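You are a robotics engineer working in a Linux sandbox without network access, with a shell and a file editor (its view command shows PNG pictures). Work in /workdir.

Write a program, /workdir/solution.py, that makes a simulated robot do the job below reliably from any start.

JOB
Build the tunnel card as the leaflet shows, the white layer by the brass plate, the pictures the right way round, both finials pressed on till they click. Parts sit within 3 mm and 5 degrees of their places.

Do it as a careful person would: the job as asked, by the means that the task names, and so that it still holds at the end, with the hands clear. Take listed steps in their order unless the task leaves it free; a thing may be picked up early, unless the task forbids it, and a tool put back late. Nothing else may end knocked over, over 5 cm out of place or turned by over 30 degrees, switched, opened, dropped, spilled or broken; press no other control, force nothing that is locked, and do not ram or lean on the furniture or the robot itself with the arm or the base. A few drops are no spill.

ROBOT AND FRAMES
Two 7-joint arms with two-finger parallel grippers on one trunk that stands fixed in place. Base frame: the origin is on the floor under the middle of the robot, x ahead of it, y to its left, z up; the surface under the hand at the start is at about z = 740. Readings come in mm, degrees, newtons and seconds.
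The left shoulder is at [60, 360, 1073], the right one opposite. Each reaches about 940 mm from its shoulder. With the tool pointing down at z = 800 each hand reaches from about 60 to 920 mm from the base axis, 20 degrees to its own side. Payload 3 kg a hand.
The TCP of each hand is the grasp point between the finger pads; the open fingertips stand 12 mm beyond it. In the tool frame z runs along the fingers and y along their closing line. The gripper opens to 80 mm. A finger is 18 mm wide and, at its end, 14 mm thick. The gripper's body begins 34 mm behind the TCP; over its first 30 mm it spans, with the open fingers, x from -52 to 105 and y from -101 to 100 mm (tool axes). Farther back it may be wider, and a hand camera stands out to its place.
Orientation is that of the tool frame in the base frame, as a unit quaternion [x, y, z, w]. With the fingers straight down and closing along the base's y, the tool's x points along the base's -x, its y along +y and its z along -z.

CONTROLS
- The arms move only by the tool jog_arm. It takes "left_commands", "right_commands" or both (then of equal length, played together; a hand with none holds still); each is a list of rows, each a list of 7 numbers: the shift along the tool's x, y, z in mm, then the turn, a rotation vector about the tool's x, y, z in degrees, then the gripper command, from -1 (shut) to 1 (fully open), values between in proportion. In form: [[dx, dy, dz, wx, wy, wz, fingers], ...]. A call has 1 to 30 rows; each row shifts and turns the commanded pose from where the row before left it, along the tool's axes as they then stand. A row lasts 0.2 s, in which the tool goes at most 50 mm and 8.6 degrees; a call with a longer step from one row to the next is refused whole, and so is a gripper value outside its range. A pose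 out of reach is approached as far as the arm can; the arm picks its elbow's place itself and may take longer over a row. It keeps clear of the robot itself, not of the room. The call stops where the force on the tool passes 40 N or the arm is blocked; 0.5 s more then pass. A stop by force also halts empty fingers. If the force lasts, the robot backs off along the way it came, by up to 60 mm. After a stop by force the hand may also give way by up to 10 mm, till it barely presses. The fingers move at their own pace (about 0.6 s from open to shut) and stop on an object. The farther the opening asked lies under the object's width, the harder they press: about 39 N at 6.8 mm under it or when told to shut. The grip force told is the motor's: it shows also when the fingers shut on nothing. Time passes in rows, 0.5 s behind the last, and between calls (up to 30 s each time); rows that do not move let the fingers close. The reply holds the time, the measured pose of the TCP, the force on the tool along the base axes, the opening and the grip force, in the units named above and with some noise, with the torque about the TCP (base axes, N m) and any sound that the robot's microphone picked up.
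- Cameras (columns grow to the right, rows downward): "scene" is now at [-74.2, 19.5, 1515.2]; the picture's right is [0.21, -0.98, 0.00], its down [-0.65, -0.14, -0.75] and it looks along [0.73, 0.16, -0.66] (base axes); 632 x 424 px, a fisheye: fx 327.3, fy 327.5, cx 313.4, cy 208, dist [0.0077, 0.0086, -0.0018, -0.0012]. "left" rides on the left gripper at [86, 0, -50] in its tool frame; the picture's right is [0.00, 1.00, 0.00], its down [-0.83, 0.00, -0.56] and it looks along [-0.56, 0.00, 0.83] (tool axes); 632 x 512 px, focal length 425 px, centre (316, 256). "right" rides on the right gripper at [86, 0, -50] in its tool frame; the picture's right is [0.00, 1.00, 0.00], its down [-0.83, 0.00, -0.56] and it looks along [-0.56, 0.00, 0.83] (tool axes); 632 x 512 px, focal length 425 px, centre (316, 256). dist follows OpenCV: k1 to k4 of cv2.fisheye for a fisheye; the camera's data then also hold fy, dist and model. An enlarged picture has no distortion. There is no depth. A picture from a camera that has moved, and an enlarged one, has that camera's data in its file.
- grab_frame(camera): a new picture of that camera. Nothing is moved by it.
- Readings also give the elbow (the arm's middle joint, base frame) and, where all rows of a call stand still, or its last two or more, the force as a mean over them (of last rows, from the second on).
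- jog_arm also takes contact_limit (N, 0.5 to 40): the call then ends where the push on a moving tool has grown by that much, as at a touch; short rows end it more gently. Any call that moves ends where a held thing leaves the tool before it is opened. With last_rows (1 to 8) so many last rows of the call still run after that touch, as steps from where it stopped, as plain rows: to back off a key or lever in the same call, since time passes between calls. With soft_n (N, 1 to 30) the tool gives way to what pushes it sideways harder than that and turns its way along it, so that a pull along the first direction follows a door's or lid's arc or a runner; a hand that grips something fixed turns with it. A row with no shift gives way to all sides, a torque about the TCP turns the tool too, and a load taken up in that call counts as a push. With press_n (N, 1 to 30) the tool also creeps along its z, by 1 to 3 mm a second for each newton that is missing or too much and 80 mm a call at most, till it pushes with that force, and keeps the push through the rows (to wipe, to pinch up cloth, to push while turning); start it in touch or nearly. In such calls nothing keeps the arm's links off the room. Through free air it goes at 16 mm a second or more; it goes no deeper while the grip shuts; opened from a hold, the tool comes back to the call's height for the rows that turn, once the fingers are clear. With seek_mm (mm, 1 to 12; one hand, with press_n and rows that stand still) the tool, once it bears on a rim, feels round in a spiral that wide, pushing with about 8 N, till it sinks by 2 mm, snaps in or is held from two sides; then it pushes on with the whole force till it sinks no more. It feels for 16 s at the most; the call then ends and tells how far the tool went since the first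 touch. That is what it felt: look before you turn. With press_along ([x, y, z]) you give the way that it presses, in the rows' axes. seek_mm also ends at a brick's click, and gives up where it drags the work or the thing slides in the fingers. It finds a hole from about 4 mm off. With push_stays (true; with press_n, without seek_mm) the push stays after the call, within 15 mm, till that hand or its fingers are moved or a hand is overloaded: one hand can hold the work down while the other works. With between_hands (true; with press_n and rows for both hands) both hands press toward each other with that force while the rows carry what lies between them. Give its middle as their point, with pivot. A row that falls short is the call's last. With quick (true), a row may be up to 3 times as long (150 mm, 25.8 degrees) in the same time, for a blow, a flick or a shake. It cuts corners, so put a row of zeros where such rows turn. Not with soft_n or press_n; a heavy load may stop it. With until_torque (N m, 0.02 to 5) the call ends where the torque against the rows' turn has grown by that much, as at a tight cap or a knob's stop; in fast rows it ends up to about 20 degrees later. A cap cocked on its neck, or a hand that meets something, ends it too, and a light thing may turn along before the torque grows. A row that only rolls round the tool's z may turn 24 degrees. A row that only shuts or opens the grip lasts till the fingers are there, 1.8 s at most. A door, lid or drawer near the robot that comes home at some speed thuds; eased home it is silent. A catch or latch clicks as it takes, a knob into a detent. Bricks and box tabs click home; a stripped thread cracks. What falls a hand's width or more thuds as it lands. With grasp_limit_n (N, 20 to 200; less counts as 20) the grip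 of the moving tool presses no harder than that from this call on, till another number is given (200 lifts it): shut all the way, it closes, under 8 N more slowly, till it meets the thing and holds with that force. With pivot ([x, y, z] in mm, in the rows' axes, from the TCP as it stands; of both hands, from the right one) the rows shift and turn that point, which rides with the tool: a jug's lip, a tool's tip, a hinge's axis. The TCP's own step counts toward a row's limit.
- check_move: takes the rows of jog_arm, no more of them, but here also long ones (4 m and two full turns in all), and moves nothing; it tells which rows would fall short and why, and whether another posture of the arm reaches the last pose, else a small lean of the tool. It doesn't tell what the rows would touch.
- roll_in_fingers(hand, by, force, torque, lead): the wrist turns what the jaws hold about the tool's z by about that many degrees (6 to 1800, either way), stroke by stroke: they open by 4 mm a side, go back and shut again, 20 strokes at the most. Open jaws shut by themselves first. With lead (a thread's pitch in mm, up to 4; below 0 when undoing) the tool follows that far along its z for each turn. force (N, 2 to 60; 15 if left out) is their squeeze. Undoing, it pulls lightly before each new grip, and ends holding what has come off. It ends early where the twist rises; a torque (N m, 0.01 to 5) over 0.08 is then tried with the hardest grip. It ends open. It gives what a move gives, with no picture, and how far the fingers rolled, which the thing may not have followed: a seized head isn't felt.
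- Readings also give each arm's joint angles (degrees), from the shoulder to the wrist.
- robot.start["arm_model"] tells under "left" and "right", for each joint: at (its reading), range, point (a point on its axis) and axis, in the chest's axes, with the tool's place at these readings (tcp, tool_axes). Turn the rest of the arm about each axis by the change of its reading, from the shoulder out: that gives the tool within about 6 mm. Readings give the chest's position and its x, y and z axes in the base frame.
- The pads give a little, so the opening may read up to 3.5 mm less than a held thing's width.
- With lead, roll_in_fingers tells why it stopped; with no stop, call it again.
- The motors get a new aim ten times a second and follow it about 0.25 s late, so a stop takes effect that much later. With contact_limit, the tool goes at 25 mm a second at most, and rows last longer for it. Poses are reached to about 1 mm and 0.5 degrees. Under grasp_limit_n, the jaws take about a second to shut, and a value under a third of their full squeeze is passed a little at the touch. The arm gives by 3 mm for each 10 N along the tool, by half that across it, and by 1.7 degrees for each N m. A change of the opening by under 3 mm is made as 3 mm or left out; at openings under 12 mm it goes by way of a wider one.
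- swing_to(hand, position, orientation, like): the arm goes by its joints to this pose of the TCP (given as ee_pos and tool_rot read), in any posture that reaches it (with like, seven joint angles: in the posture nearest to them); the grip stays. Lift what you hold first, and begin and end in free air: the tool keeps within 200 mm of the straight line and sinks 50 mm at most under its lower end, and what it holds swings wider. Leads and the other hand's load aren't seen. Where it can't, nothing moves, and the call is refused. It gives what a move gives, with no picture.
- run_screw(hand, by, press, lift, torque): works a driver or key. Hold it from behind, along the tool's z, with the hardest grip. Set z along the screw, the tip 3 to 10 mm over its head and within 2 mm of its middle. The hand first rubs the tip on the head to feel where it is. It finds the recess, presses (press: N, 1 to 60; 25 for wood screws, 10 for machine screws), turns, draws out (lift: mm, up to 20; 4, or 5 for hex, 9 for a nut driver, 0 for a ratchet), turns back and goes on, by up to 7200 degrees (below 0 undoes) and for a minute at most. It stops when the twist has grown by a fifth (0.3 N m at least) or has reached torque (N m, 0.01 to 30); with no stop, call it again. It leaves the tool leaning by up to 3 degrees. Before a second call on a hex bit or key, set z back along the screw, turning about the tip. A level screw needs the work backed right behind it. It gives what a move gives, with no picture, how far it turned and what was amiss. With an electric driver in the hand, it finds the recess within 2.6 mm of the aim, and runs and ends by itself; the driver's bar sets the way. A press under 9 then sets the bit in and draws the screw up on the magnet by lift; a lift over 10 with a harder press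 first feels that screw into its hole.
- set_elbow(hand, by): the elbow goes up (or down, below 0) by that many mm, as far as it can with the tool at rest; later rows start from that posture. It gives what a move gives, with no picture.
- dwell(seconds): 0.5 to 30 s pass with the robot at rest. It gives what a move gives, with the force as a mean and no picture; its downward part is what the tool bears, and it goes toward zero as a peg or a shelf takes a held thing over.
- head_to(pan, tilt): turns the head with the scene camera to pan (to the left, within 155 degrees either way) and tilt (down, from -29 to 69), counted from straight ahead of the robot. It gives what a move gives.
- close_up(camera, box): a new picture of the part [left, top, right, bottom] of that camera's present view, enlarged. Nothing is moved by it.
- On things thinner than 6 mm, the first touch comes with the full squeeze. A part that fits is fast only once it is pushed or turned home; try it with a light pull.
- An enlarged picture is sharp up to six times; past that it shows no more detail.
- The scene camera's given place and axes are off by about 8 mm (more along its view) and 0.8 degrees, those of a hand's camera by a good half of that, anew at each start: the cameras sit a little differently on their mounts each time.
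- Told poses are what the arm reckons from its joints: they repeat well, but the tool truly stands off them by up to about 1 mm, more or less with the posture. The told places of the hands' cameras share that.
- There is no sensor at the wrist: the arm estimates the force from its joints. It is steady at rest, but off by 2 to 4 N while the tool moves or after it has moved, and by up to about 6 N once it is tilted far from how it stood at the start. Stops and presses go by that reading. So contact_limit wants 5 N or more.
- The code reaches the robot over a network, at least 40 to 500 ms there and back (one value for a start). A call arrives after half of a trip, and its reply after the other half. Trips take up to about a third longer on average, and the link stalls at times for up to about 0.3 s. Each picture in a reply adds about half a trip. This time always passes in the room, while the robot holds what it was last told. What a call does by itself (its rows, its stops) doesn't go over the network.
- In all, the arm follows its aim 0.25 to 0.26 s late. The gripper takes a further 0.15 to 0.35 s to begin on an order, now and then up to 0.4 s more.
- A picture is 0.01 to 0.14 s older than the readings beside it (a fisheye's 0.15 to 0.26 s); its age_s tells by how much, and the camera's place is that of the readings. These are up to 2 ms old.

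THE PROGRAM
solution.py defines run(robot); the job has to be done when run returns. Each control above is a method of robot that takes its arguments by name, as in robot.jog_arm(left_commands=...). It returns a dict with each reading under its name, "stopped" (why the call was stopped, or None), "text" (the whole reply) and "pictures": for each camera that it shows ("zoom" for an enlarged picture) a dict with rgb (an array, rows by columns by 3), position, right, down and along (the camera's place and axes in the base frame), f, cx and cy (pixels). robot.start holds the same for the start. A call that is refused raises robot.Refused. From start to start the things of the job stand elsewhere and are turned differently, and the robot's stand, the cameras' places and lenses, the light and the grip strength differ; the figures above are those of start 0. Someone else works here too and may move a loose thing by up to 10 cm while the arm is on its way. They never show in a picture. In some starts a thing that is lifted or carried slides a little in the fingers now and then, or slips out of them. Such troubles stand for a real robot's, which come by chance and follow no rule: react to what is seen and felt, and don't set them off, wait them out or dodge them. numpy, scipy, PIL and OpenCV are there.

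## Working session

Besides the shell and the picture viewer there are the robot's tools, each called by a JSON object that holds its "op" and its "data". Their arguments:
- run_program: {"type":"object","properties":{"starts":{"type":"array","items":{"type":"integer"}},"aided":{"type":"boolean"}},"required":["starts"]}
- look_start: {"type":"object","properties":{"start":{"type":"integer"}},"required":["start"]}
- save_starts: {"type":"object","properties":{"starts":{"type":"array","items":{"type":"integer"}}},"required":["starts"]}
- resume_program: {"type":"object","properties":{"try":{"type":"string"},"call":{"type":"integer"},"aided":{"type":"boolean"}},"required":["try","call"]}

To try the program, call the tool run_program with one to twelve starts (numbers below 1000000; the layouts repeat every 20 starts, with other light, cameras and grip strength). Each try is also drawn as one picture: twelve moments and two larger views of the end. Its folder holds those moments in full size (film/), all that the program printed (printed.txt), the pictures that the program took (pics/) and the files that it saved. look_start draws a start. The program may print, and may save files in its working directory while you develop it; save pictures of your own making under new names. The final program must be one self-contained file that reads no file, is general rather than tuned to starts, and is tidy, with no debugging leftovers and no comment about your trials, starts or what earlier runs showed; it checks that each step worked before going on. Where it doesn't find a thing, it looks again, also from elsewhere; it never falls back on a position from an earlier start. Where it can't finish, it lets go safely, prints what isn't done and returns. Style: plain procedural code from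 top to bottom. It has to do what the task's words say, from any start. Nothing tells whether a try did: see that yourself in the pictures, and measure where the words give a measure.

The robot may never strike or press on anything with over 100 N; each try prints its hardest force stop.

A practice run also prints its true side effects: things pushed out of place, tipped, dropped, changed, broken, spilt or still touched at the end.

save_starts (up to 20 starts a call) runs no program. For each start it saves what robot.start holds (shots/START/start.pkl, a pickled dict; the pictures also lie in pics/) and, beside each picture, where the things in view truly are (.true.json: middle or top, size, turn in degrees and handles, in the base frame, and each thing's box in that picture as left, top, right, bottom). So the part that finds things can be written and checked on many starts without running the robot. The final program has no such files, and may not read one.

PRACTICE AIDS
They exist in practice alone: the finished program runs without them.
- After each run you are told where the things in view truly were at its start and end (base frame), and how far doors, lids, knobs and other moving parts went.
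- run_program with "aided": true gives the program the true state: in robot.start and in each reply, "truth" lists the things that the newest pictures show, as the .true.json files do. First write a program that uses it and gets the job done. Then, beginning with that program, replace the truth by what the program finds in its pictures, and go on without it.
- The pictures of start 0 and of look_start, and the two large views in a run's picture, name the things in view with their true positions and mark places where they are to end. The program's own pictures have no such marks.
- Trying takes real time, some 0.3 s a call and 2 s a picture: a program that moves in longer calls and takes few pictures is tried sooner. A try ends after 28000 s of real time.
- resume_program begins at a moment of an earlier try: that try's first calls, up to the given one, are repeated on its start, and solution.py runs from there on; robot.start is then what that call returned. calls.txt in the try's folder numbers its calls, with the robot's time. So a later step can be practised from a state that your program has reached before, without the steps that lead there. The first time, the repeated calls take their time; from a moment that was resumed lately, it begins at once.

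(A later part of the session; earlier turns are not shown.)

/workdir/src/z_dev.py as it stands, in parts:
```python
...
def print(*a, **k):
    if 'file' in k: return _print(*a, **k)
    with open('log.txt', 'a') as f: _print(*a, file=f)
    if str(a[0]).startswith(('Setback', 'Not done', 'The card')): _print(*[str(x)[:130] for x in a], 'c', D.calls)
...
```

```bash
cd /workdir && grep -h "\[press\]" runs/029*/log.txt | python3 -c "
import sys,re
for l in sys.stdin:
    l=l.strip()
    i=l.find('head pan')
    print(l[:50], '...', l[-420:] if len(l)>100 else '')
    print()
"; cat runs/029_start205/printed.txt | grep -v '^ *\[' | head -30
```

```text
[press] {'seek_mm': 3} [-1.3  0.2 -2.7] t: 222.2 | ...  222.2 | left_ee_pos: [477.6, 244.5, 989.4] | left_tool_rot: [0.755, 0.616, -0.174, 0.139] | left_contact_force: [-0.5, -0.1, -0.6] | left_mean force: [-0.33, -0.36, -0.19] | left_wrist_torque: [0.14, -0.05, 0.02] | left_width: 80.0 | left_grip_force: 0.0 | left_joint angles: [36.5, -12.8, -28.8, 145.4, 25.6, 50.6, -110.4] | left_elbow: [84.2, 392.0, 1397.0] | right_ee_pos: [432.8, -33.8, 850.5] | right_tool_rot: [0.

[press] {'seek_mm': 3} [-0.4 -1.6 -5.6] t: 761.6 | ... : 761.6 | left_ee_pos: [614.5, 232.9, 1029.7] | left_tool_rot: [0.889, 0.399, -0.204, 0.092] | left_contact_force: [-1.0, -0.1, 1.8] | left_mean force: [-0.94, 0.13, 1.67] | left_wrist_torque: [0.19, -0.1, 0.07] | left_width: 13.0 | left_grip_force: 0.0 | left_joint angles: [15.5, 14.6, -10.2, 104.8, 23.7, 78.0, -134.9] | left_elbow: [217.0, 332.0, 1358.1] | right_ee_pos: [433.4, 93.2, 869.3] | right_tool_rot: [0.01,

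[press] {} [ 0.7  1.6 -1.4] ... 

[press] {'seek_mm': 3} [-2.2  0.2 -5.4] t: 823.1 | ...  823.1 | left_ee_pos: [615.3, 149.7, 999.9] | left_tool_rot: [0.934, 0.278, -0.215, 0.062] | left_contact_force: [0.3, -1.4, 1.4] | left_mean force: [0.38, -1.51, 1.24] | left_wrist_torque: [0.29, -0.16, -0.06] | left_width: 13.0 | left_grip_force: 0.1 | left_joint angles: [16.6, 22.0, -2.0, 97.9, 19.9, 79.0, -139.3] | left_elbow: [246.9, 307.0, 1335.1] | right_ee_pos: [431.3, -34.1, 868.7] | right_tool_rot: [1.0, -0

[press] {} [ 0.6  0.9 -2.5] ... 

[press] {'seek_mm': 3} [ 1.3  1.1 -9.5] t: 162.0 | ... : 162.0 | left_ee_pos: [667.3, 317.7, 1019.7] | left_tool_rot: [0.671, 0.707, -0.156, 0.161] | left_contact_force: [0.6, 0.3, 0.7] | left_mean force: [-0.02, -0.26, 0.32] | left_wrist_torque: [0.05, 0.11, -0.08] | left_width: 80.0 | left_grip_force: 0.1 | left_joint angles: [-7.1, 13.8, 4.9, 109.9, 28.9, 59.8, -104.8] | left_elbow: [214.8, 372.0, 1360.1] | right_ee_pos: [626.3, 48.1, 842.7] | right_tool_rot: [-0.694,

[press] {'seek_mm': 3} [ 1.7 -3.4 -5.6] t: 622.8 | ...  622.8 | left_ee_pos: [601.9, 306.0, 1029.4] | left_tool_rot: [0.568, 0.792, -0.131, 0.181] | left_contact_force: [0.7, 0.7, -1.1] | left_mean force: [0.23, 0.59, -0.43] | left_wrist_torque: [-0.13, -0.11, 0.0] | left_width: 12.8 | left_grip_force: 0.2 | left_joint angles: [1.7, -0.7, -1.6, 128.8, 33.4, 48.4, -93.0] | left_elbow: [138.9, 360.2, 1390.0] | right_ee_pos: [625.1, 47.3, 869.7] | right_tool_rot: [0.916, -0

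[press] {} [ 0.9  0.8 -1.3] ... 

[press] {'seek_mm': 3} [-4.2  0.2 -5.5] t: 684.1 | ...  684.1 | left_ee_pos: [522.6, 192.9, 998.6] | left_tool_rot: [0.343, 0.912, -0.077, 0.209] | left_contact_force: [1.5, 1.3, -1.1] | left_mean force: [1.72, 1.75, -1.25] | left_wrist_torque: [-0.15, 0.06, -0.18] | left_width: 12.8 | left_grip_force: 0.1 | left_joint angles: [16.7, -10.6, 4.5, 150.2, 30.5, 18.3, -47.3] | left_elbow: [79.8, 346.9, 1399.0] | right_ee_pos: [750.2, 44.2, 869.4] | right_tool_rot: [-0.241, 0

[press] {} [ 2.8 -0.1 -1.4] ... 

Setback: the second side did not go in c 85
Setback: the top bar did not go in c 292
The card is built. c 388
end t 863.1 real 1514 calls 388
```

```bash
cd /workdir && cat src/a_base.py src/b_arm.py
```

```text
"""Builds the tunnel card: two sides, six layers, the top bar and two finials on the plinth.

Lengths are in mm and angles in degrees. A pose is a 4 x 4 matrix in the base frame.
Each part is found by its colour and outline, and measured by fitting its edges to pictures.
"""
import collections
import contextlib
import functools
import itertools
import math
import types

import cv2
import numpy as np
from numpy.linalg import inv, norm
from scipy.ndimage import gaussian_filter1d, maximum_filter1d
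from scipy.optimize import least_squares
from scipy.spatial.transform import Rotation

TABLE = 740.0
CLEAR = TABLE + 150  # whatever travels stays above this height
SIGN = {'left': 1, 'right': -1}
OTHER = {'left': 'right', 'right': 'left'}
S = types.SimpleNamespace()  # all that is known of the robot and the parts


class Setback(Exception):
    """A step went wrong; the part has to be looked for and taken anew."""


# ---------------------------------------------------------------- poses

def frame(place=(0, 0, 0), turn=(0, 0, 0)):
    pose = np.eye(4)
    pose[:3, :3] = Rotation.from_rotvec(turn, degrees=True).as_matrix()
    pose[:3, 3] = place
    return pose


def twist(six):
    return frame(six[:3], six[3:])


def untwist(pose):
    return np.r_[pose[:3, 3], Rotation.from_matrix(pose[:3, :3]).as_rotvec(degrees=True)]


def apply(pose, points):
    return np.asarray(points, float) @ pose[:3, :3].T + pose[:3, 3]


def raised(pose, by):
    return frame((0, 0, by)) @ pose


def down(place, yaw=0, pitch=0):
    """A tool pose with the fingers down; a positive pitch lowers the camera's side."""
    return frame(place, (0, 0, yaw)) @ frame(turn=(0, 180 - pitch, 0))


def heading(vector):
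    return math.degrees(math.atan2(vector[1], vector[0]))


def tilt(pose):
    return math.degrees(math.acos(np.clip(pose[2, 2], -1, 1)))


def slant(pose):
    """How far a tool points off straight down."""
    return 180 - tilt(pose)


def wrap(angle):
    return (angle + 180) % 360 - 180


# ---------------------------------------------------------------- shapes
# A shape has straight edges, boxes (x0, x1, y0, y1, z0, z1) that fill it, and round posts
# (x, y, outline of (radius, z) from the top down). Each part's origin is the middle of its top.

def shape(edges, boxes, posts=()):
    return {'edges': np.array(edges, float).reshape(-1, 2, 3), 'boxes': np.array(boxes, float), 'posts': list(posts)}


def loop(points):
    return [(points[i - 1], points[i]) for i in range(len(points))]


def circle(u, v, radius, n):
    return [(u + radius * math.cos(a), v + radius * math.sin(a)) for a in np.arange(n) * 2 * math.pi / n]


def rectangle(x0, x1, y0, y1, z):
    return loop([(x0, y0, z), (x1, y0, z), (x1, y1, z), (x0, y1, z)])


def box_edges(x0, x1, y0, y1, z0, z1):
    uprights = [((x, y, z0), (x, y, z1)) for x in (x0, x1) for y in (y0, y1)]
    return rectangle(x0, x1, y0, y1, z0) + rectangle(x0, x1, y0, y1, z1) + uprights


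def prism(near, far):
    return loop(near) + loop(far) + list(zip(near, far))


def plinth_shape():
    body = (-73, 73, -52, 52, -18, 0)
    slots = rectangle(56.7, 66.7, -30.3, 30.3, 0) + rectangle(-66.7, -56.7, -30.3, 30.3, 0)
    return shape(box_edges(*body) + slots, [body])


def side_shape():
    """The grooves open toward +x."""
    wall, tenon = (-5.5, 0.6, -46, 46, -88, 0), (-4.7, 4.7, -30, 30, -97.5, -88)
    edges, boxes = box_edges(*wall) + box_edges(*tenon), [wall, tenon]
    for rib in range(-42, 43, 14):
        y0, y1 = max(rib - 5.3, -46), min(rib + 5.3, 46)
        t0, t1 = max(rib - 3.1, -46), min(rib + 3.1, 46)
        boxes.append((0.6, 5.5, y0, y1, -88, -3.7))
        edges += [((5.5, t0, 0), (5.5, t1, 0)), ((5.5, y0, -88), (5.5, y1, -88))]
        for y, t in ((y0, t0), (y1, t1)):
            edges += [((0.6, t, 0), (5.5, t, 0)), ((5.5, t, 0), (5.5, y, -3.7)), ((5.5, y, -3.7), (5.5, y, -88))]
    pin = (-2.5, 0, [(1.5, 14), (2.5, 12), (2.5, 0)])
    return shape(edges, boxes + [(-4.2, -0.8, -1.7, 1.7, 0, 12)], [pin])


def layer_shape(skyline):
    """Seen from the front (-y), x runs to the right; the skyline is the window's lower rim."""
    rims = [[(-60, 0), (-60, -81), (-57, -84), (57, -84), (60, -81), (60, 0)]]
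    boxes = [(-60, 60, -1.5, 1.5, -81, 0)]
    if skyline:
        rims.append([(50, -12.7), (-50, -12.7)] + skyline)
        boxes = [(-60, 60, -1.5, 1.5, -13, 0), (-60, -50, -1.5, 1.5, -81, 0), (50, 60, -1.5, 1.5, -81, 0)]
        boxes += [(a[0], b[0], -1.5, 1.5, -81, min(a[1], b[1])) for a, b in zip(skyline, skyline[1:])]
    edges = []
    for rim in rims:
        edges += prism([(x, -1.5, z) for x, z in rim], [(x, 1.5, z) for x, z in rim])
    for figure, y in itertools.product(() if skyline else (SUN, CLOUD), (-1.5, 1.5)):
        edges += loop([(x, y, z) for x, z in figure])
    return shape(edges, boxes + [(-57, 57, -1.5, 1.5, -84, -81)])


def bar_shape():
    half = [(-73, -44), (-55, -44), (-55, -10), (55, -10), (55, -44), (73, -44)]
    rim = half + [(-x, -y) for x, y in half]
    edges = prism([(x, y, 0) for x, y in rim], [(x, y, -6) for x, y in rim])
    for x, z in itertools.product((-64, 64), (0, -6)):
        edges += loop([(*point, z) for point in circle(x, 0, 3.3, 10)])
    return shape(edges, [(-73, 73, -10, 10, -6, 0), (-73, -55, -44, 44, -6, 0), (55, 73, -44, 44, -6, 0)])


def hand_boxes(width):
    """The fingers, the gripper's body, the camera and the wrist, in the tool frame."""
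    w = width / 2
    return np.array([(-10.5, 10.5, w, w + 14, -8, 13), (-10.5, 10.5, -w - 14, -w, -8, 13),
                     (-12, 12, w, w + 26, -34, -8), (-12, 12, -w - 26, -w, -34, -8),
                     (-24, 24, -102, 102, -110, -34), (-52, -24, -16, 16, -75, -34), (60, 100, -22, 22, -90, -46),
                     (-45, 45, -45, 45, -250, -110)])


def corners(boxes):
    return np.array([c for b in boxes for c in itertools.product(b[0:2], b[2:4], b[4:6])])


SKYLINES = {  # in the order of building, from the back groove to the front one
    'yellow layer': [],
    'purple layer': [(-50, -49.4), (8, -49.4), (18, -40.6), (28, -38.4), (31, -19.5), (35, -15.5), (39, -19.5),
                     (42, -38.4), (50, -37.4)],
    'red layer': [(-50, -58.6), (-42, -58.6), (-40, -48.4), (-22, -17.4), (-8, -47.4), (-6, -58.6), (50, -58.6)],
    'blue layer': [(-50, -63.4), (-36, -56.4), (-31, -64.4), (-12, -57.4), (-7, -65.4), (14, -55.4), (19, -64.4),
                   (40, -54.4), (50, -62.4)],
    'green layer': [(-50, -53.3), (-44, -68.3), (-39, -59.3), (-33, -70.3), (20, -72.3), (32, -68.3), (37, -57.3),
                    (42, -67.3), (50, -46.5)],
    'white layer': [(-50, -74), (50, -74)],
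}
SUN = circle(-2.4, -34.2, 15, 16)
CLOUD = [(-45.7, -22.2), (-28.4, -17.7), (-15.5, -22.3), (-17, -26.6), (-29.1, -22.2), (-45, -25.4)]
FINIAL = shape(loop([(*point, -15) for point in circle(0, 0, 3.75, 10)]), [(-5.6, 5.6, -5.6, 5.6, -15, -1.5)],
               [(0, 0, [(6.6, -1.5), (8.05, -4.2), (8.05, -15)])])
SHAPES = {'plinth': plinth_shape(), 'first side': side_shape(), 'second side': side_shape(),
          **{name: layer_shape(skyline) for name, skyline in SKYLINES.items()},
          'top bar': bar_shape(), 'first finial': FINIAL, 'second finial': FINIAL}
# Where each part belongs, in the plinth's frame; the brass plate is on the plinth's -y face.
PLACES = {'plinth': frame(), 'first side': frame((-61.6, 0, 88)), 'second side': frame((61.6, 0, 88), (0, 0, 180)),
          **{name: frame((0, 35 - 14 * i, 84)) for i, name in enumerate(SKYLINES)},
          'top bar': frame((0, 0, 94)), 'first finial': frame((-64, 0, 109)), 'second finial': frame((64, 0, 109))}

STANDS_ON = {'plinth': 2, 'side': 11, 'layer': 9, 'bar': 17.5, 'finial': 5}  # a laid-out part's foot over the table
HOLDERS = {  # the boxes of the stand or rest that lie round a laid-out part, in its frame
    'layer': np.array([(-68, 68, -21, 21, -93, -84), (-54, -42, -9, 9, -84, -70), (42, 54, -9, 9, -84, -70)]),
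    'side': np.array([(-13, 13, -52, 52, -100, -88)]),
    'bar': np.array([(-84, 84, -47, 203, -23, -14), (-73, -55, -40, 40, -14, -6), (55, 73, -40, 40, -14, -6)])}


def kind(name):
    return name.split()[-1]


def centre(name):
    return (extent(name).min(0) + extent(name).max(0)) / 2


def apart(name, a, b):
    """How far the part's centre lies apart in two poses."""
    return norm(apply(a, centre(name)) - apply(b, centre(name)))


def skin(name, n, inside=False):
    """Points strewn over the part's faces, or through it."""
    rng, boxes = np.random.default_rng(0), SHAPES[name]['boxes']
    size = boxes[:, 1::2] - boxes[:, 0::2]
    which = rng.choice(len(boxes), n, p=size.prod(1) / size.prod(1).sum())
    along = rng.uniform(0.15, 0.85, (n, 3))
    if not inside:
        along[np.arange(n), rng.integers(3, size=n)] = rng.integers(2, size=n)
    return boxes[which, 0::2] + size[which] * along


def halo(name, n):
    """Points just beside a flat part, in its plane."""
    boxes, size = SHAPES[name]['boxes'], np.ptp(extent(name), axis=0)
    points = centre(name) + np.random.default_rng(0).uniform(-0.5, 0.5, (20 * n, 3)) * (size + 24) * (size > size.min())
    gap = norm(np.maximum(0, np.maximum(boxes[:, 0::2] - points[:, None], points[:, None] - boxes[:, 1::2])), axis=2).min(1)
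    return points[abs(gap - size.min() / 2 - 5) < 2][:n]


def extent(name):
    return corners(SHAPES[name]['boxes'])


def outline(names):
    return np.vstack([apply(S.pose[name], extent(name)) for name in names])


def solids(skip=()):
    """The poses and boxes of all parts whose place is known."""
    return [(pose, SHAPES[name]['boxes']) for name, pose in S.pose.items() if name not in skip]


def within(points, solids, margin):
    """Which of the points lie within the margin of the solids."""
    hit = np.zeros(len(points), bool)
    for place, boxes in solids:
        low, high, p = boxes[:, 0::2] - margin, boxes[:, 1::2] + margin, apply(inv(place), points)
        near = ((p > low.min(0)) & (p < high.max(0))).all(1)
        hit[near] |= ((p[near, None] > low) & (p[near, None] < high)).all(2).any(1)
    return hit


# ---------------------------------------------------------------- the arms

WRIST = (0, 0, -207)  # in the tool frame


def tool(hand):
    pose = frame(S.reply[hand + '_ee_pos'])
    pose[:3, :3] = Rotation.from_quat(S.reply[hand + '_tool_rot']).as_matrix()
    return pose


def width(hand):
    return S.reply[hand + '_width']


def shoulder(hand):
    return np.add(S.robot.start['chest position'], S.robot.start['arm_model'][hand]['point'][0])


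def arm_state(hand, pose):
    """The reach that the arm has to spare at this tool pose, the angle of its last joint, and how its wrist is wrung."""
    x, y, z = apply(inv(pose), shoulder(hand))
    spare = 719 - math.hypot(math.hypot(x, y) - 88, z + 207)
    elbow = apply(inv(pose), (shoulder(hand) + apply(pose, WRIST)) / 2 + (0, 0, 75 + 0.7 * spare))
    wrung = abs(wrap(heading(elbow) - heading((x, y)))) + max(0, 110 - norm(elbow[:2]))
    return spare, wrap(SIGN[hand] * heading(elbow) + 45) - 45, wrung


def strain(hand, pose):
    """0 for an easy tool pose; it grows toward the trunk, the end of the arm's reach and that of the wrist's range."""
    spare, roll, wrung = arm_state(hand, pose)
    cramped = max(0, 250 - norm(apply(pose, WRIST)[:2])) + max(0, spare - 430) + max(0, wrung - 60)
    return max(0, 30 - spare) ** 2 / 60 + 100 * (spare < 3) + max(0, abs(roll + 45) - 150) / 5 + cramped / 4


def jog(hand, rows, **options):
    """Plays the rows; returns why they stopped short, or None."""
    for i in range(0, len(rows), 30):
        commands = [[*map(float, row), S.grip[hand]] for row in rows[i:i + 30]]
        S.reply = S.robot.jog_arm(**{hand + '_commands': commands}, **options)
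        S.clicked |= 'snap' in S.reply['text']
        if S.held[hand]:
            S.pose[S.held[hand]] = tool(hand) @ S.hold[hand]
        if S.reply['stopped']:
            return S.reply['stopped']
    return None


def follow(hand, poses, step=40, **options):
    """Moves the tool through the poses in straight lines."""
    rows, now = [], tool(hand)
    for pose in poses:
        d = untwist(inv(now) @ pose)
        n = math.ceil(max(norm(d[:3]) / step, norm(d[3:]) / 8))
        rows += [np.r_[Rotation.from_rotvec(-d[3:] * i / n, degrees=True).apply(d[:3]), d[3:]] / n for i in range(n)]
        now = pose
    return jog(hand, rows + [np.zeros(6)], **options)


def move(hand, poses, step=40, **options):
    """Like follow, for a way that ought to be free."""
    why = follow(hand, poses, step, **options)
    if why:
        raise Setback(f'the {hand} arm stopped: {why}')


def feel_toward(hand, goal, step):
    """Goes slowly toward the goal till the hand touches something; returns how far it stopped short."""
    follow(hand, [goal], step, contact_limit=8)
    return norm(goal[:3, 3] - tool(hand)[:3, 3])


def fingers(hand, opening):
    S.grip[hand] = opening / 40 - 1
    jog(hand, np.zeros((4, 6)))


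def above_all(hand, pose):
    """The pose, raised till the hand and its load clear everything on the table."""
    points = corners(hand_boxes(width(hand)))
    if S.held[hand]:
        points = np.vstack([points, apply(S.hold[hand], extent(S.held[hand]))])
    return raised(pose, max(0, CLEAR - apply(pose, points)[:, 2].min()))


def cross_over(hand, goal):
    """Goes up, across and down to the goal, turning the way round that the wrist allows."""
    S.parked[hand], start = False, tool(hand)
    turn = Rotation.from_matrix(goal[:3, :3] @ start[:3, :3].T)
    spin = wrap(2 * heading(turn.as_quat()[[3, 2]]))
    lean = (Rotation.from_euler('z', -spin, degrees=True) * turn).as_rotvec(degrees=True)
    if abs(spin) > 25:
        wanted = SIGN[hand] * (arm_state(hand, goal)[1] - S.reply[hand + '_joint angles'][6])
        spin += 360 * round((wanted - spin) / 360)
    shift = goal[:3, 3] - start[:3, 3]
    n = math.ceil(max(norm(shift) / 36, math.hypot(spin, norm(lean)) / 7.5, 1))
    poses = []
    for s in np.linspace(0, 1, n + 1):
        pose = frame(turn=(0, 0, spin * s)) @ frame(turn=lean * s) @ start
        pose[:3, 3] = start[:3, 3] + shift * s
        poses.append(above_all(hand, pose))
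    move(hand, poses + [goal])


def park(hand):
    """Takes the hand out to its own side and gives the arm its plain posture back."""
    if S.parked[hand]:
        return
    home = down((520, SIGN[hand] * 500, TABLE + 300))
    cross_over(hand, home)
    for _ in range(6):
        if abs(S.reply[hand + '_joint angles'][2]) > 25:
            with contextlib.suppress(S.robot.Refused):
                S.reply = S.robot.swing_to(hand=hand, position=home[:3, 3].tolist(), orientation=[0, 1, 0, 0],
                                           like=[-17, -5, 0, 130, 0, 55, -17])
    S.parked[hand] = True


def travel(hand, goal):
    """Goes to the goal with the other hand out of the way; tells whether it got there.

    An arm that is contorted, or falls short, starts anew from its plain posture.
    """
    park(OTHER[hand])
    joints = S.reply[hand + '_joint angles']
    for anew in (abs(joints[0]) > 85 or abs(joints[2]) > 75, True):
        if anew:
            park(hand)
        cross_over(hand, goal)
        if norm(untwist(inv(goal) @ tool(hand))) < 5:
            return True
    return False


def arm_gap(hand, pose):
    """How far the arm would, at this tool pose, be from the other arm as that now stands."""
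    def links(pose, elbow):
        wrist = apply(pose, WRIST)
        return np.vstack([np.linspace(pose[:3, 3], wrist, 3), np.linspace(wrist, elbow, 4)])
    own = links(pose, (shoulder(hand) + pose[:3, 3]) / 2 + (-100, 0, 300))
    return norm(own[:, None] - links(tool(OTHER[hand]), S.reply[OTHER[hand] + '_elbow']), axis=2).min()


@functools.cache
def hand_points(opening):
    """Points that fill the hand."""
    axes = [[np.linspace(b[i], b[i + 1], 2 + int((b[i + 1] - b[i]) / (7 if b[5] > -100 else 15))) for i in (0, 2, 4)]
            for b in hand_boxes(opening)]
    return np.vstack([np.stack(np.meshgrid(*a), -1).reshape(-1, 3) for a in axes])


def clash(pose, opening, solids, margin=3):
    """How much of the hand would, at this tool pose, lie under the table or within the margin of the solids."""
    points = apply(pose, hand_points(opening))
    return int((within(points, solids, margin) | (points[:, 2] < TABLE - 2)).sum())
```

```bash
cd /workdir && ls runs/029_start205/ && sed -n 78,90p runs/029_start205/calls.txt | cut -c1-260; echo ...; sed -n 285,296p runs/029_start205/calls.txt | cut -c1-260; grep -n -B12 -A3 "did not go in" runs/029_start205/log.txt | cut -c1-230; cat src/r8.py
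```

```text
calls.txt
film
film.png
jog.txt
log.txt
o009.jpg
o010.jpg
o011.jpg
o012.jpg
o013.jpg
o014.jpg
o015.jpg
o016.jpg
o017.jpg
o018.jpg
o019.jpg
o020.jpg
o021.jpg
o022.jpg
o023.jpg
o024.jpg
o025.jpg
o026.jpg
o027.jpg
o028.jpg
o029.jpg
o030.jpg
o031.jpg
o032.jpg
o033.jpg
o034.jpg
o035.jpg
o036.jpg
o037.jpg
o038.jpg
o039.jpg
o040.jpg
o041.jpg
o042.jpg
o043.jpg
o044.jpg
o045.jpg
o046.jpg
o047.jpg
o048.jpg
o049.jpg
o050.jpg
o051.jpg
o052.jpg
o053.jpg
o054.jpg
o055.jpg
o056.jpg
o057.jpg
o058.jpg
o059.jpg
o060.jpg
o061.jpg
o062.jpg
o063.jpg
o064.jpg
o065.jpg
o066.jpg
o067.jpg
o068.jpg
o069.jpg
o070.jpg
o071.jpg
o072.jpg
o073.jpg
o074.jpg
o075.jpg
o076.jpg
o077.jpg
o078.jpg
o079.jpg
o080.jpg
o081.jpg
o082.jpg
o083.jpg
o084.jpg
o085.jpg
o086.jpg
o087.jpg
o088.jpg
o089.jpg
o090.jpg
o091.jpg
o092.jpg
o093.jpg
o094.jpg
o095.jpg
o096.jpg
o097.jpg
o098.jpg
o099.jpg
o100.jpg
o101.jpg
o102.jpg
o103.jpg
o104.jpg
o105.jpg
o106.jpg
o107.jpg
o108.jpg
o109.jpg
o110.jpg
o111.jpg
o112.jpg
o113.jpg
o114.jpg
o115.jpg
o116.jpg
o117.jpg
o118.jpg
o119.jpg
o120.jpg
o121.jpg
o122.jpg
o123.jpg
o124.jpg
o125.jpg
o126.jpg
o127.jpg
o128.jpg
o129.jpg
o130.jpg
o131.jpg
o132.jpg
o133.jpg
o134.jpg
o135.jpg
o136.jpg
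o137.jpg
o138.jpg
o139.jpg
o140.jpg
o141.jpg
o142.jpg
o143.jpg
o144.jpg
o145.jpg
o146.jpg
o147.jpg
o148.jpg
o149.jpg
o150.jpg
o151.jpg
o152.jpg
o153.jpg
o154.jpg
o155.jpg
o156.jpg
o157.jpg
o158.jpg
o159.jpg
o160.jpg
pics
printed.txt
s0036.pkl
s0062.pkl
s0086.pkl
s0108.pkl
s0115.pkl
s0140.pkl
s0166.pkl
s0192.pkl
s0218.pkl
s0244.pkl
s0270.pkl
s0293.pkl
s0315.pkl
s0322.pkl
s0350.pkl
s0379.pkl
solution.py
v001.pkl
v002.pkl
v003.pkl
v004.pkl
v005.pkl
v006.pkl
v007.pkl
v008.pkl
v009.pkl
v010.pkl
v011.pkl
v012.pkl
v013.pkl
v014.pkl
v015.pkl
v016.pkl
v017.pkl
v018.pkl
v019.pkl
v020.pkl
v021.pkl
v022.pkl
v023.pkl
v024.pkl
v025.pkl
v026.pkl
v027.pkl
v028.pkl
v029.pkl
v030.pkl
v031.pkl
v032.pkl
v033.pkl
v034.pkl
v035.pkl
v036.pkl
v037.pkl
v038.pkl
v039.pkl
v040.pkl
v041.pkl
v042.pkl
v043.pkl
v044.pkl
v045.pkl
v046.pkl
v047.pkl
v048.pkl
v049.pkl
v050.pkl
v051.pkl
v052.pkl
v053.pkl
v054.pkl
v055.pkl
v056.pkl
v057.pkl
v058.pkl
v059.pkl
v060.pkl
v061.pkl
v062.pkl
v063.pkl
v064.pkl
v065.pkl
v066.pkl
v067.pkl
v068.pkl
v069.pkl
v070.pkl
v071.pkl
v072.pkl
v073.pkl
v074.pkl
v075.pkl
v076.pkl
v077.pkl
v078.pkl
v079.pkl
v080.pkl
v081.pkl
v082.pkl
v083.pkl
v084.pkl
v085.pkl
v086.pkl
v087.pkl
v088.pkl
v089.pkl
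v090.pkl
v091.pkl
v092.pkl
v093.pkl
v094.pkl
v095.pkl
v096.pkl
v097.pkl
v098.pkl
v099.pkl
v100.pkl
v101.pkl
v102.pkl
v103.pkl
v104.pkl
v105.pkl
v106.pkl
v107.pkl
v108.pkl
v109.pkl
v110.pkl
v111.pkl
v112.pkl
v113.pkl
v114.pkl
v115.pkl
v116.pkl
v117.pkl
v118.pkl
v119.pkl
v120.pkl
v121.pkl
v122.pkl
v123.pkl
v124.pkl
v125.pkl
v126.pkl
v127.pkl
v128.pkl
v129.pkl
v130.pkl
v131.pkl
v132.pkl
v133.pkl
v134.pkl
v135.pkl
v136.pkl
v137.pkl
v138.pkl
v139.pkl
v140.pkl
v141.pkl
v142.pkl
v143.pkl
v144.pkl
v145.pkl
v146.pkl
v147.pkl
v148.pkl
v149.pkl
v150.pkl
v151.pkl
v152.pkl
v153.pkl
v154.pkl
v155.pkl
v156.pkl
v157.pkl
v158.pkl
v159.pkl
v160.pkl
78 199.1 s jog_arm
79 199.3 s close_up
80 199.7 s close_up
81 202.1 s jog_arm
82 202.3 s close_up
83 202.8 s close_up
84 205.1 s jog_arm
85 222.2 s jog_arm
86 223.3 s jog_arm
87 227.5 s jog_arm
88 230.4 s jog_arm
89 230.7 s grab_frame
90 235.7 s jog_arm
...
285 632.0 s jog_arm
286 636.1 s jog_arm
287 636.4 s close_up
288 636.9 s close_up
289 639.3 s jog_arm
290 639.5 s close_up
291 640.1 s close_up
292 643.6 s jog_arm
293 644.7 s jog_arm
294 648.7 s jog_arm
295 651.0 s jog_arm
296 651.3 s grab_frame
72-    v[32] plinth+ 0.96/[113] d [-1.1  0.7 -0.5  0.   0.   0. ] vs [0.5 1.5 0.7] tilt 0/0 yaw -91/-91
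73-    v[31, 32] second side 0.95/[65, 115] d [ 1.4  0.3 -0.6 -0.1  0.2  0.3] vs [-0.9  1.1  1.5] tilt 0/0 yaw 89/89
74-    v[31, 32] second side 0.94/[65, 115] d [ 1.3 -1.2 -0.7 -0.2  0.1 -0.5] vs [-0.8  1.7  1.5] tilt 0/0 yaw 89/89
75-    v[31, 32] second side 0.87/[65, 113] d [ 1.5  1.5 -0.6  0.1  0.3  1.4] vs [-1.1  0.2  1.5] tilt 0/0 yaw 87/89
76-    v[33] plinth+ 1.00/[67] d [-0.1  0.3 -0.2  0.  -0.  -0.2] vs [0.1 0.5 1. ] tilt 0/0 yaw -91/-91
77-    v[34] plinth+ 0.97/[125] d [-1.1  0.4 -0.2  0.   0.   0.1] vs [0.6 1.7 0.8] tilt 0/0 yaw -91/-91
78-    v[33, 34] second side 0.94/[65, 90] d [-0.  -0.3  0.3  0.1  0.2 -0.2] vs [-0.8  0.8  0.8] tilt 0/0 yaw 89/89
79-    v[33, 34] second side 0.94/[65, 89] d [-0.1 -2.   0.2  0.   0.1 -0.6] vs [-0.8  1.1  0.8] tilt 0/0 yaw 90/89
80-    v[33, 34] second side 0.94/[66, 92] d [-0.   1.5  0.3  0.1  0.2  0.2] vs [-0.9  0.5  0.8] tilt 0/0 yaw 89/89
81-    [offset] [ 1.78 -1.29  0.  ]
82-    [stopped] stopped in row 5 (right hand): the force on the tool changed by as much as was asked; the commanded pose now lies on the row's line, as far along as t t 205.1 c 84
83-    [press] {'seek_mm': 3} [-1.3  0.2 -2.7] t: 222.2 | left_ee_pos: [477.6, 244.5, 989.4] | left_tool_rot: [0.755, 0.616, -0.174, 0.139] | left_contact_force: [-0.5, -0.1, -0.6] | left_mean force: [-0.33, -0.36, -0.19] | left_w
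84:Setback: the second side did not go in
85-  build_in (second side) c 86 t 223.3
86-  study (right second side) c 86 t 223.3
87-    v[35, 36, 37] second side 0.36/[83, 189, 146] d [ 8.8 -0.1 -2.9 -0.6 16.5 -2.3] vs [14.2  1.2 17. ] tilt 63/3 yaw 92/90
--
346-    v[118] plinth++++++++ 0.91/[137] d [-0.1 -2.2 -0.2  0.  -0.1 -0.1] vs [-0.3  0.4  1.6] tilt 0/0 yaw -91/-91
347-    v[119] plinth++++++++ 0.91/[191] d [-0.9  1.2 -0.8  0.   0.   0.1] vs [0.9 1.3 0.8] tilt 0/0 yaw -91/-91
348-    v[118, 119] top bar 0.97/[80, 48] d [ 0.2  0.7 -0.2 -0.3 -0.2  0.3] vs [-1.3 -0.5  0.7] tilt 1/1 yaw -91/-91
349-    v[118, 119] top bar 0.97/[80, 48] d [ 0.3 -1.3 -0.2 -0.3 -0.2  0.2] vs [-1.4 -0.5  0.7] tilt 1/1 yaw -91/-91
350-    v[118, 119] top bar 0.97/[80, 48] d [ 0.2  2.6 -0.2 -0.2 -0.2  0.3] vs [-1.3 -0.5  0.7] tilt 1/1 yaw -91/-91
351-    v[120] plinth++++++++ 0.89/[120] d [ 0.   0.1 -0.1 -0.  -0.  -0.1] vs [-0.3  0.4  1.4] tilt 0/0 yaw -91/-91
352-    v[121] plinth++++++++ 0.93/[149] d [-0.9  1.  -0.6  0.1  0.1  0.2] vs [0.8 1.3 0.9] tilt 0/0 yaw -91/-91
353-    v[120, 121] top bar 1.00/[80, 46] d [-0.   0.  -0.   0.1  0.1  0.1] vs [-1.3 -0.1  0.6] tilt 0/0 yaw -91/-91
354-    v[120, 121] top bar 0.98/[80, 46] d [-0.  -1.9 -0.   0.1  0.1  0. ] vs [-1.3 -0.1  0.6] tilt 0/0 yaw -91/-91
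355-    v[120, 121] top bar 0.98/[80, 46] d [-0.   2.  -0.   0.2  0.1  0.1] vs [-1.2 -0.1  0.6] tilt 0/0 yaw -91/-91
356-    [offset] [-1.97 -0.99  0.  ]
357-    [stopped] stopped in row 11 (right hand): the force on the tool changed by as much as was asked; the commanded pose now lies on the row's line, as far along as  t 643.6 c 292
358:Setback: the top bar did not go in
359-  build_in (top bar) c 293 t 644.7
360-  study (right top bar) c 293 t 644.7
361-    v[122, 123, 124] top bar 0.33/[56, 63, 56] d [ -6.8   0.7   3.4  -0.6 -22.6   1.6] vs [-2.2  3.8 -6. ] tilt 103/5 yaw 91/-90
_follow = follow
_r = np.random.default_rng(5)
def follow(hand, poses, step=40, **o):
    if o.get('contact_limit') == 7 and kind(S.held[hand]) != 'layer' and not S.setbacks:
        a = _r.uniform(0, 7); d = 2.2 * np.array([math.cos(a), math.sin(a), 0]); print('    [offset]', d)
        poses = [frame(d) @ p for p in poses]
    return _follow(hand, poses, step, **o)
_pd = press_down
def press_down(hand, force, **o):
    t = tool(hand); _pd(hand, force, **o)
    print('    [press]', o, (tool(hand) - t)[:3, 3], S.reply['text'][:400].replace('\n', ' | ') if o else '')
```

```bash
cd /workdir && sed -n 84,100p runs/029_start205/log.txt | cut -c1-260; echo; sed -n 357,372p runs/029_start205/log.txt | cut -c1-260; grep -n "^8[3-6] \|^29[1-3] \|c 8[3-6]\b\|c 29[1-3]\b" runs/029_start205/jog.txt | cut -c1-600 | head; head -c 600 runs/029_start205/jog.txt; cat src/z_dev.py
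```

```text
Setback: the second side did not go in
  build_in (second side) c 86 t 223.3
  study (right second side) c 86 t 223.3
    v[35, 36, 37] second side 0.36/[83, 189, 146] d [ 8.8 -0.1 -2.9 -0.6 16.5 -2.3] vs [14.2  1.2 17. ] tilt 63/3 yaw 92/90
    ratings (second side [468.3  -0.5 987.6 -47.5 -50.4  81.7] (v35 v36 v37) 1) -> (0.24 0.29 0.17)
    v[35, 36, 37] second side 0.35/[73, 196, 144] d [-1.5  0.8 -1.3 -0.3  8.4  0.5] vs [21.1  0.7 10.5] tilt 51/3 yaw 90/90
    ratings (second side [479.9   0.9 988.5 -39.7 -39.5  83.1] (v35 v36 v37) 1) -> (0.17 0.17 0.22)
    v[35, 36, 37] second side 0.33/[84, 184, 178] d [10.5  0.9  0.7  0.9 14.3 -0.9] vs [-1.5  0.7  0.9] tilt 25/3 yaw 91/90
    ratings (second side [472.5   1.1 990.7 -20.2 -18.9  89.7] (v35 v36 v37) 1) -> (0.28 0.20 0.24)
    v[35, 36, 37] second side 0.82/[61, 178, 181] d [-1.4  0.5  0.  -0.2 16.1 -0.2] vs [-0.4  0.6  0.3] tilt 3/3 yaw 90/90
    ratings (second side [489.3   0.7 993.   -2.4  -2.3  90.2] (v35 v36 v37) 1) -> (0.87 0.91 0.92)
    v[35, 36, 37] second side 0.82/[61, 178, 180] d [-1.4  0.5  0.  -0.3 -3.9 -0.2] vs [-0.4  0.6  0.3] tilt 3/3 yaw 90/90
    ratings (second side [489.3   0.6 993.   -2.4  -2.3  90.2] (v35 v36 v37) 1) -> (0.87 0.91 0.92)
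    v[35, 36, 37] second side 0.81/[61, 178, 180] d [ -1.5   0.5  -0.   -0.3 -23.8  -0.2] vs [-0.4  0.6  0.4] tilt 3/3 yaw 90/90
    ratings (second side [489.4   0.6 993.1  -2.4  -2.3  90.3] (v35 v36 v37) 1) -> (0.87 0.91 0.92)
    v[35, 36, 37] second side 0.37/[57, 151, 196] d [-1.9  0.6  0.1  2.2 -5.7 -0.8] vs [-17.9  -0.6   5.3] tilt 35/3 yaw 91/90
    ratings (second side [498.7   1.3 991.2  25.3  29.6  86.7] (v35 v36 v37) 1) -> (0.25 0.38 0.21)

    [stopped] stopped in row 11 (right hand): the force on the tool changed by as much as was asked; the commanded pose now lies on the row's line, as far along as  t 643.6 c 292
Setback: the top bar did not go in
  build_in (top bar) c 293 t 644.7
  study (right top bar) c 293 t 644.7
    v[122, 123, 124] top bar 0.33/[56, 63, 56] d [ -6.8   0.7   3.4  -0.6 -22.6   1.6] vs [-2.2  3.8 -6. ] tilt 103/5 yaw 91/-90
    ratings (top bar [487.7   0.8 978.3  79.7  78.1 -64.4] (v122 v123 v124) 1) -> (0.11 -0.16 0.04)
    v[122, 123, 124] top bar 0.29/[69, 72, 58] d [ 1.9 -1.   3.7  2.2 11.1  1.2] vs [-0.7 -4.  -4. ] tilt 49/5 yaw -88/-90
    ratings (top bar [489.2  -6.3 983.   40.7  36.  -83.9] (v122 v123 v124) 1) -> (-0.16 0.06 -0.29)
    v[122, 123, 124] top bar 0.42/[71, 69, 54] d [12.1  0.1  4.8  0.3 23.6  0.5] vs [ -1.6 -12.8  -4.3] tilt 17/5 yaw -90/-90
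    ratings (top bar [488.3 -13.6 983.6  13.7  12.3 -89.7] (v122 v123 v124) 1) -> (0.08 0.12 -0.23)
    v[122, 123, 124] top bar 0.34/[69, 71, 57] d [-4.1  0.5 -4.5 -0.4  1.9  0.2] vs [-2.   3.3  5. ] tilt 18/5 yaw -90/-90
    ratings (top bar [488.    2.4 992.8  14.4  14.3 -89.4] (v122 v123 v124) 1) -> (-0.03 0.07 -0.19)
    v[122, 123, 124] top bar 0.72/[82, 66, 58] d [ 0.6 -1.4  0.5  0.1  6.2  0.4] vs [-0.2 -0.1  0. ] tilt 6/5 yaw -90/-90
    ratings (top bar [489.8   0.2 988.   -4.4  -5.1 -90.4] (v122 v123 v124) 1) -> (0.83 0.82 0.83)
    v[122, 123, 124] top bar 0.73/[82, 66, 58] d [  0.6  -1.4   0.5   0.1 -13.7   0.4] vs [-0.2 -0.2  0. ] tilt 6/5 yaw -90/-90
    ratings (top bar [489.8   0.2 988.   -4.5  -5.1 -90.4] (v122 v123 v124) 1) -> (0.83 0.82 0.83)
right 1 14 [ 519.  -500.2 1039.4    0.2 -180.    -0. ] [  2. -10. -19. 134.  -4.  55. -14.] 290 [-0.1  2.   0.7] 80.0 None
left 2 9 [ 392.8  156.2 1098.7  -11.  -177.1   -0.2] [ 14. -29.  15. 142.   9.  69.  17.] 329 [-0.3  0.2 -0.7] 80.0 None
left 4 10 [ 612.1  170.1 1113.     2.1 -172.2   -0.2] [ 7. 10. 12. 99.  1. 79. 20.] 136 [-1.2 -0.8 -0.1] 80.0 None
left 6 9 [ 533.2  336.5 1058.7   58.1  160.6   -5.3] [  2. -15.  -1. 140.   8.  48. -44.] 318 [-1.3  0.4  0.1] 80.0 None
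left 8 9 [ 548.5  125.9 1064.2   94.6  144.7   -6.9] [ 14.  -4.  10. 126.   8.  52. -47.] 249 [-0.4  0.4 -0.9] 80.0 None

# ======== development hooks
import pickle, time, traceback, sys, os
np.set_printoptions(precision=2, suppress=True, linewidth=200)
_print = print
def print(*a, **k):
    if 'file' in k: return _print(*a, **k)
    with open('log.txt', 'a') as f: _print(*a, file=f)
    if str(a[0]).startswith(('Setback', 'Not done', 'The card')): _print(*[str(x)[:130] for x in a], 'c', D.calls)
D = types.SimpleNamespace(n=0, truth={}, last=[], t0=time.time(), calls=0, quiet=False)
class Spy:
    def __init__(s, r): s.r = r; s.start = r.start; s.Refused = r.Refused; s.note(r.start)
    def note(s, out):
        if out.get('truth') is not None:
            D.last = out['truth'] if isinstance(out['truth'], list) else out['truth'].get('things', [])
        for line in out.get('text', '').split('\n'):
            if 'heard' in line.lower(): print('    [heard]', line, 'c', D.calls)
        if out.get('stopped'): print('    [stopped]', out['stopped'][:150], 't', out.get('t'), 'c', D.calls)
    def __getattr__(s, k):
        f = getattr(s.r, k)
        def g(**kw):
            out = f(**kw); D.calls += 1; s.note(out); return out
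        return g
def truth_pose(t):
    n = t['name']; up = 10 if 'plinth' in n else 42.3 if 'side' in n else 42 if 'layer' in n else 3.5 if 'bar' in n else 7.8
    return frame(np.add(t['centre'], (0, 0, up)), (0, 0, t['yaw']))
def mine(t):
    n = t['name']
    return 'plinth' if 'plinth' in n else 'side' if 'grooved' in n else 'finial' if 'finial' in n else 'top bar' if n == 'top bar' else n.split()[0] + ' layer' if n.endswith(' layer') else None
def from_truth(): pass
_picture, _fit, _run, _jog = picture, fit, run, jog
def jog(hand, rows, **o):
    why = _jog(hand, rows, **o)
    print(hand, D.calls, len(rows), untwist(tool(hand)).round(1), np.round(S.reply[hand + '_joint angles']), round(arm_state(hand, tool(hand))[0]), np.array(S.reply[hand + '_contact_force']), width(hand), why, file=open('jog.txt', 'a'))
    return why
def picture(hand, points=None):
    v = _picture(hand, points); D.n += 1; v['n'] = D.n; v['truth'] = list(D.last)
    pickle.dump({**v, 'image': cv2.imencode('.jpg', np.clip(v['image'] + .5, 0, 255).astype(np.uint8)[:, :, ::-1], [cv2.IMWRITE_JPEG_QUALITY, 97, cv2.IMWRITE_JPEG_SAMPLING_FACTOR, cv2.IMWRITE_JPEG_SAMPLING_FACTOR_444])[1], 'poses': dict(S.pose), 'table_colour': dict(S.table_colour), 'built': list(S.built)}, open(f'v{D.n:03d}.pkl', 'wb'))
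    return v
def versus(name, pose, views):
    c = apply(pose, centre(name) + (0, 0, 0)); near = [t for v in views for t in v['truth'] if mine(t) and mine(t) in name]
    if not near: return ''
    t = min(near, key=lambda t: norm(c - t['centre']))
    return f"vs {(c - t['centre']).round(1)} tilt {tilt(pose):.0f}/{t['tilt']} yaw {heading(pose[:, 0]):.0f}/{t['yaw']:.0f}"
def fit(views, poses, sigma, about):
    motion, share = _fit(views, poses, sigma, about)
    if D.quiet: return motion, share
    new = {n: motion @ p for n, p in poses.items()}; first = list(poses)[0]; counts = []
    for view in views:
        im = cv2.imread(f"o{view['n']:03d}.jpg") if len(poses) == 1 and first != 'plinth' and first in S.held.values() and len(views) < 3 and os.path.exists(f"o{view['n']:03d}.jpg") else None
        if im is None: im = np.clip(view['image'], 0, 255).astype(np.uint8)[:, :, ::-1].copy()
        pieces = visible_pieces(view, new, solids(skip=poses)); counts.append(len(pieces))
        if len(pieces):
            pts, nn, w = nearest_edges(view, pieces, 3); uv = pixels(view, pieces).mean(1); ok = (w > 0) & (abs(((pts - uv) * nn).sum(1)) < 1.5)
            for p, o in zip(uv, ok): cv2.circle(im, (int(p[0]), int(p[1])), 2, (0, 255, 0) if o else (255, 0, 255), -1)
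        cv2.imwrite(f"o{view['n']:03d}.jpg", im)
    print(f"    v{[v['n'] for v in views]} {first}{'+' * (len(poses) - 1)} {share:.2f}/{counts} d", untwist(inv(about) @ motion @ about).round(1), versus(first, new[first], views))
    return motion, share
_candidates = candidates
def candidates(name, views, anyhow, hints=()):
    for v in views:
        if 'new' in v and not os.path.exists(f"n{v['n']:03d}.png"): cv2.imwrite(f"n{v['n']:03d}.png", (v['new'] * 255).astype(np.uint8))
    D.quiet = True; out = _candidates(name, views, anyhow, hints); D.quiet = False
    print('  cand', name, anyhow, [v['n'] for v in views], *[f'| {r:.2f} {versus(name, p, views)}' for p, r in out[:3]])
    return out
_ratings = ratings
def ratings(*a):
    q = D.quiet; D.quiet = True; out = _ratings(*a); D.quiet = q
    return out
def brief(x):
    if isinstance(x, np.ndarray) and x.shape == (4, 4): return str(untwist(x).round(1))
    if isinstance(x, (list, tuple)): return '(' + ' '.join(brief(y) for y in x[:6]) + ')'
    return f"v{x['n']}" if isinstance(x, dict) else f'{x:.2f}' if isinstance(x, float) else str(x)
def traced(n, before=True):
    f = globals()[n]
    def g(*a, **k):
        if before:
            print(' ', n, brief(a), 'c', D.calls, 't', S.reply['t'])
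            if n in ('build_in', 'audit'): pickle.dump({k: v for k, v in vars(S).items() if k not in ('robot', 'reply')}, open(f's{D.calls:04d}.pkl', 'wb'))
        out = f(*a, **k)
        if not before: print('   ', n, brief(a), '->', brief(out))
        return out
    globals()[n] = g
for n in ('build_in', 'audit', 'put', 'take', 'press_home', 'take_stock', 'survey', 'press_till_click', 'study', 'hand_over', 'set_down', 'drag_to_edge', 'turn_over'):
    if n in globals(): traced(n)
_travel = travel
def travel(hand, goal):
    ok = _travel(hand, goal)
    if not ok: print('    [short]', hand, untwist(inv(goal) @ tool(hand)).round(1), np.round(S.reply[hand + '_joint angles']), 'c', D.calls)
    return ok
for n in ('plan', 'inspect', 'misfit', 'ratings'):
    if n in globals(): traced(n, False)
DROPS = {}
_jog2 = jog
def jog(hand, rows, **o):
    name = S.held[hand]
    if name in DROPS and not o and np.abs(rows).sum() > 1:
        DROPS[name] -= len(rows)
        if DROPS[name] < 0:
            k = len(rows) + DROPS.pop(name)
            if k > 26: _jog2(hand, rows[:k - 2]); rows = rows[k - 2:]; k = 2
            g = (width(hand) + 14) / 40 - 1
            S.reply = S.robot.jog_arm(**{hand + '_commands': [[*map(float, r), -1.0 if i < k else g] for i, r in enumerate([*rows[:k + 3], *np.zeros((1, 6))])]})
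            _jog2(hand, np.zeros((5, 6))); print('    [test drop]', name, S.pose[name][:3, 3].round())
            return 'the held thing left the tool'
    return _jog2(hand, rows, **o)
def resumed(robot, state):
    vars(S).update(pickle.load(open(state, 'rb')))
    robot.start = dict(robot.start); robot.start.setdefault('arm_model', pickle.load(open('/workdir/shots/0/start.pkl', 'rb'))['arm_model'])
    if not hasattr(S, 'first_survey'):
        S.first_survey = [pickle.load(open(os.path.dirname(state) + f'/v{n:03d}.pkl', 'rb')) for n in range(1, 9)]
        for v in S.first_survey: v['image'] = cv2.imdecode(v['image'], 1)[:, :, ::-1].astype(np.float32); v['eye'] = v['told'] @ S.mount_error[v['hand']]
    if not hasattr(S, 'searches'):
        S.searches = 0; H = S.holders; side = H[0][0]; bar = H[-1][0]
        if (inv(bar) @ side)[1, 3] < 0: bar = bar @ frame(turn=(0, 0, 180))
        S.holders = [(p, HOLDERS['side']) for p, b in H[:2]] + H[2:-1] + [(bar, HOLDERS['bar'])]
    S.robot, S.reply = robot, robot.start; D.calls = int(state[-8:-4])
def run(robot):
    try: _run(Spy(robot))
    except Exception: traceback.print_exc(file=sys.stdout)
    _print('end t', S.reply['t'], 'real', round(time.time() - D.t0), 'calls', D.calls)
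```

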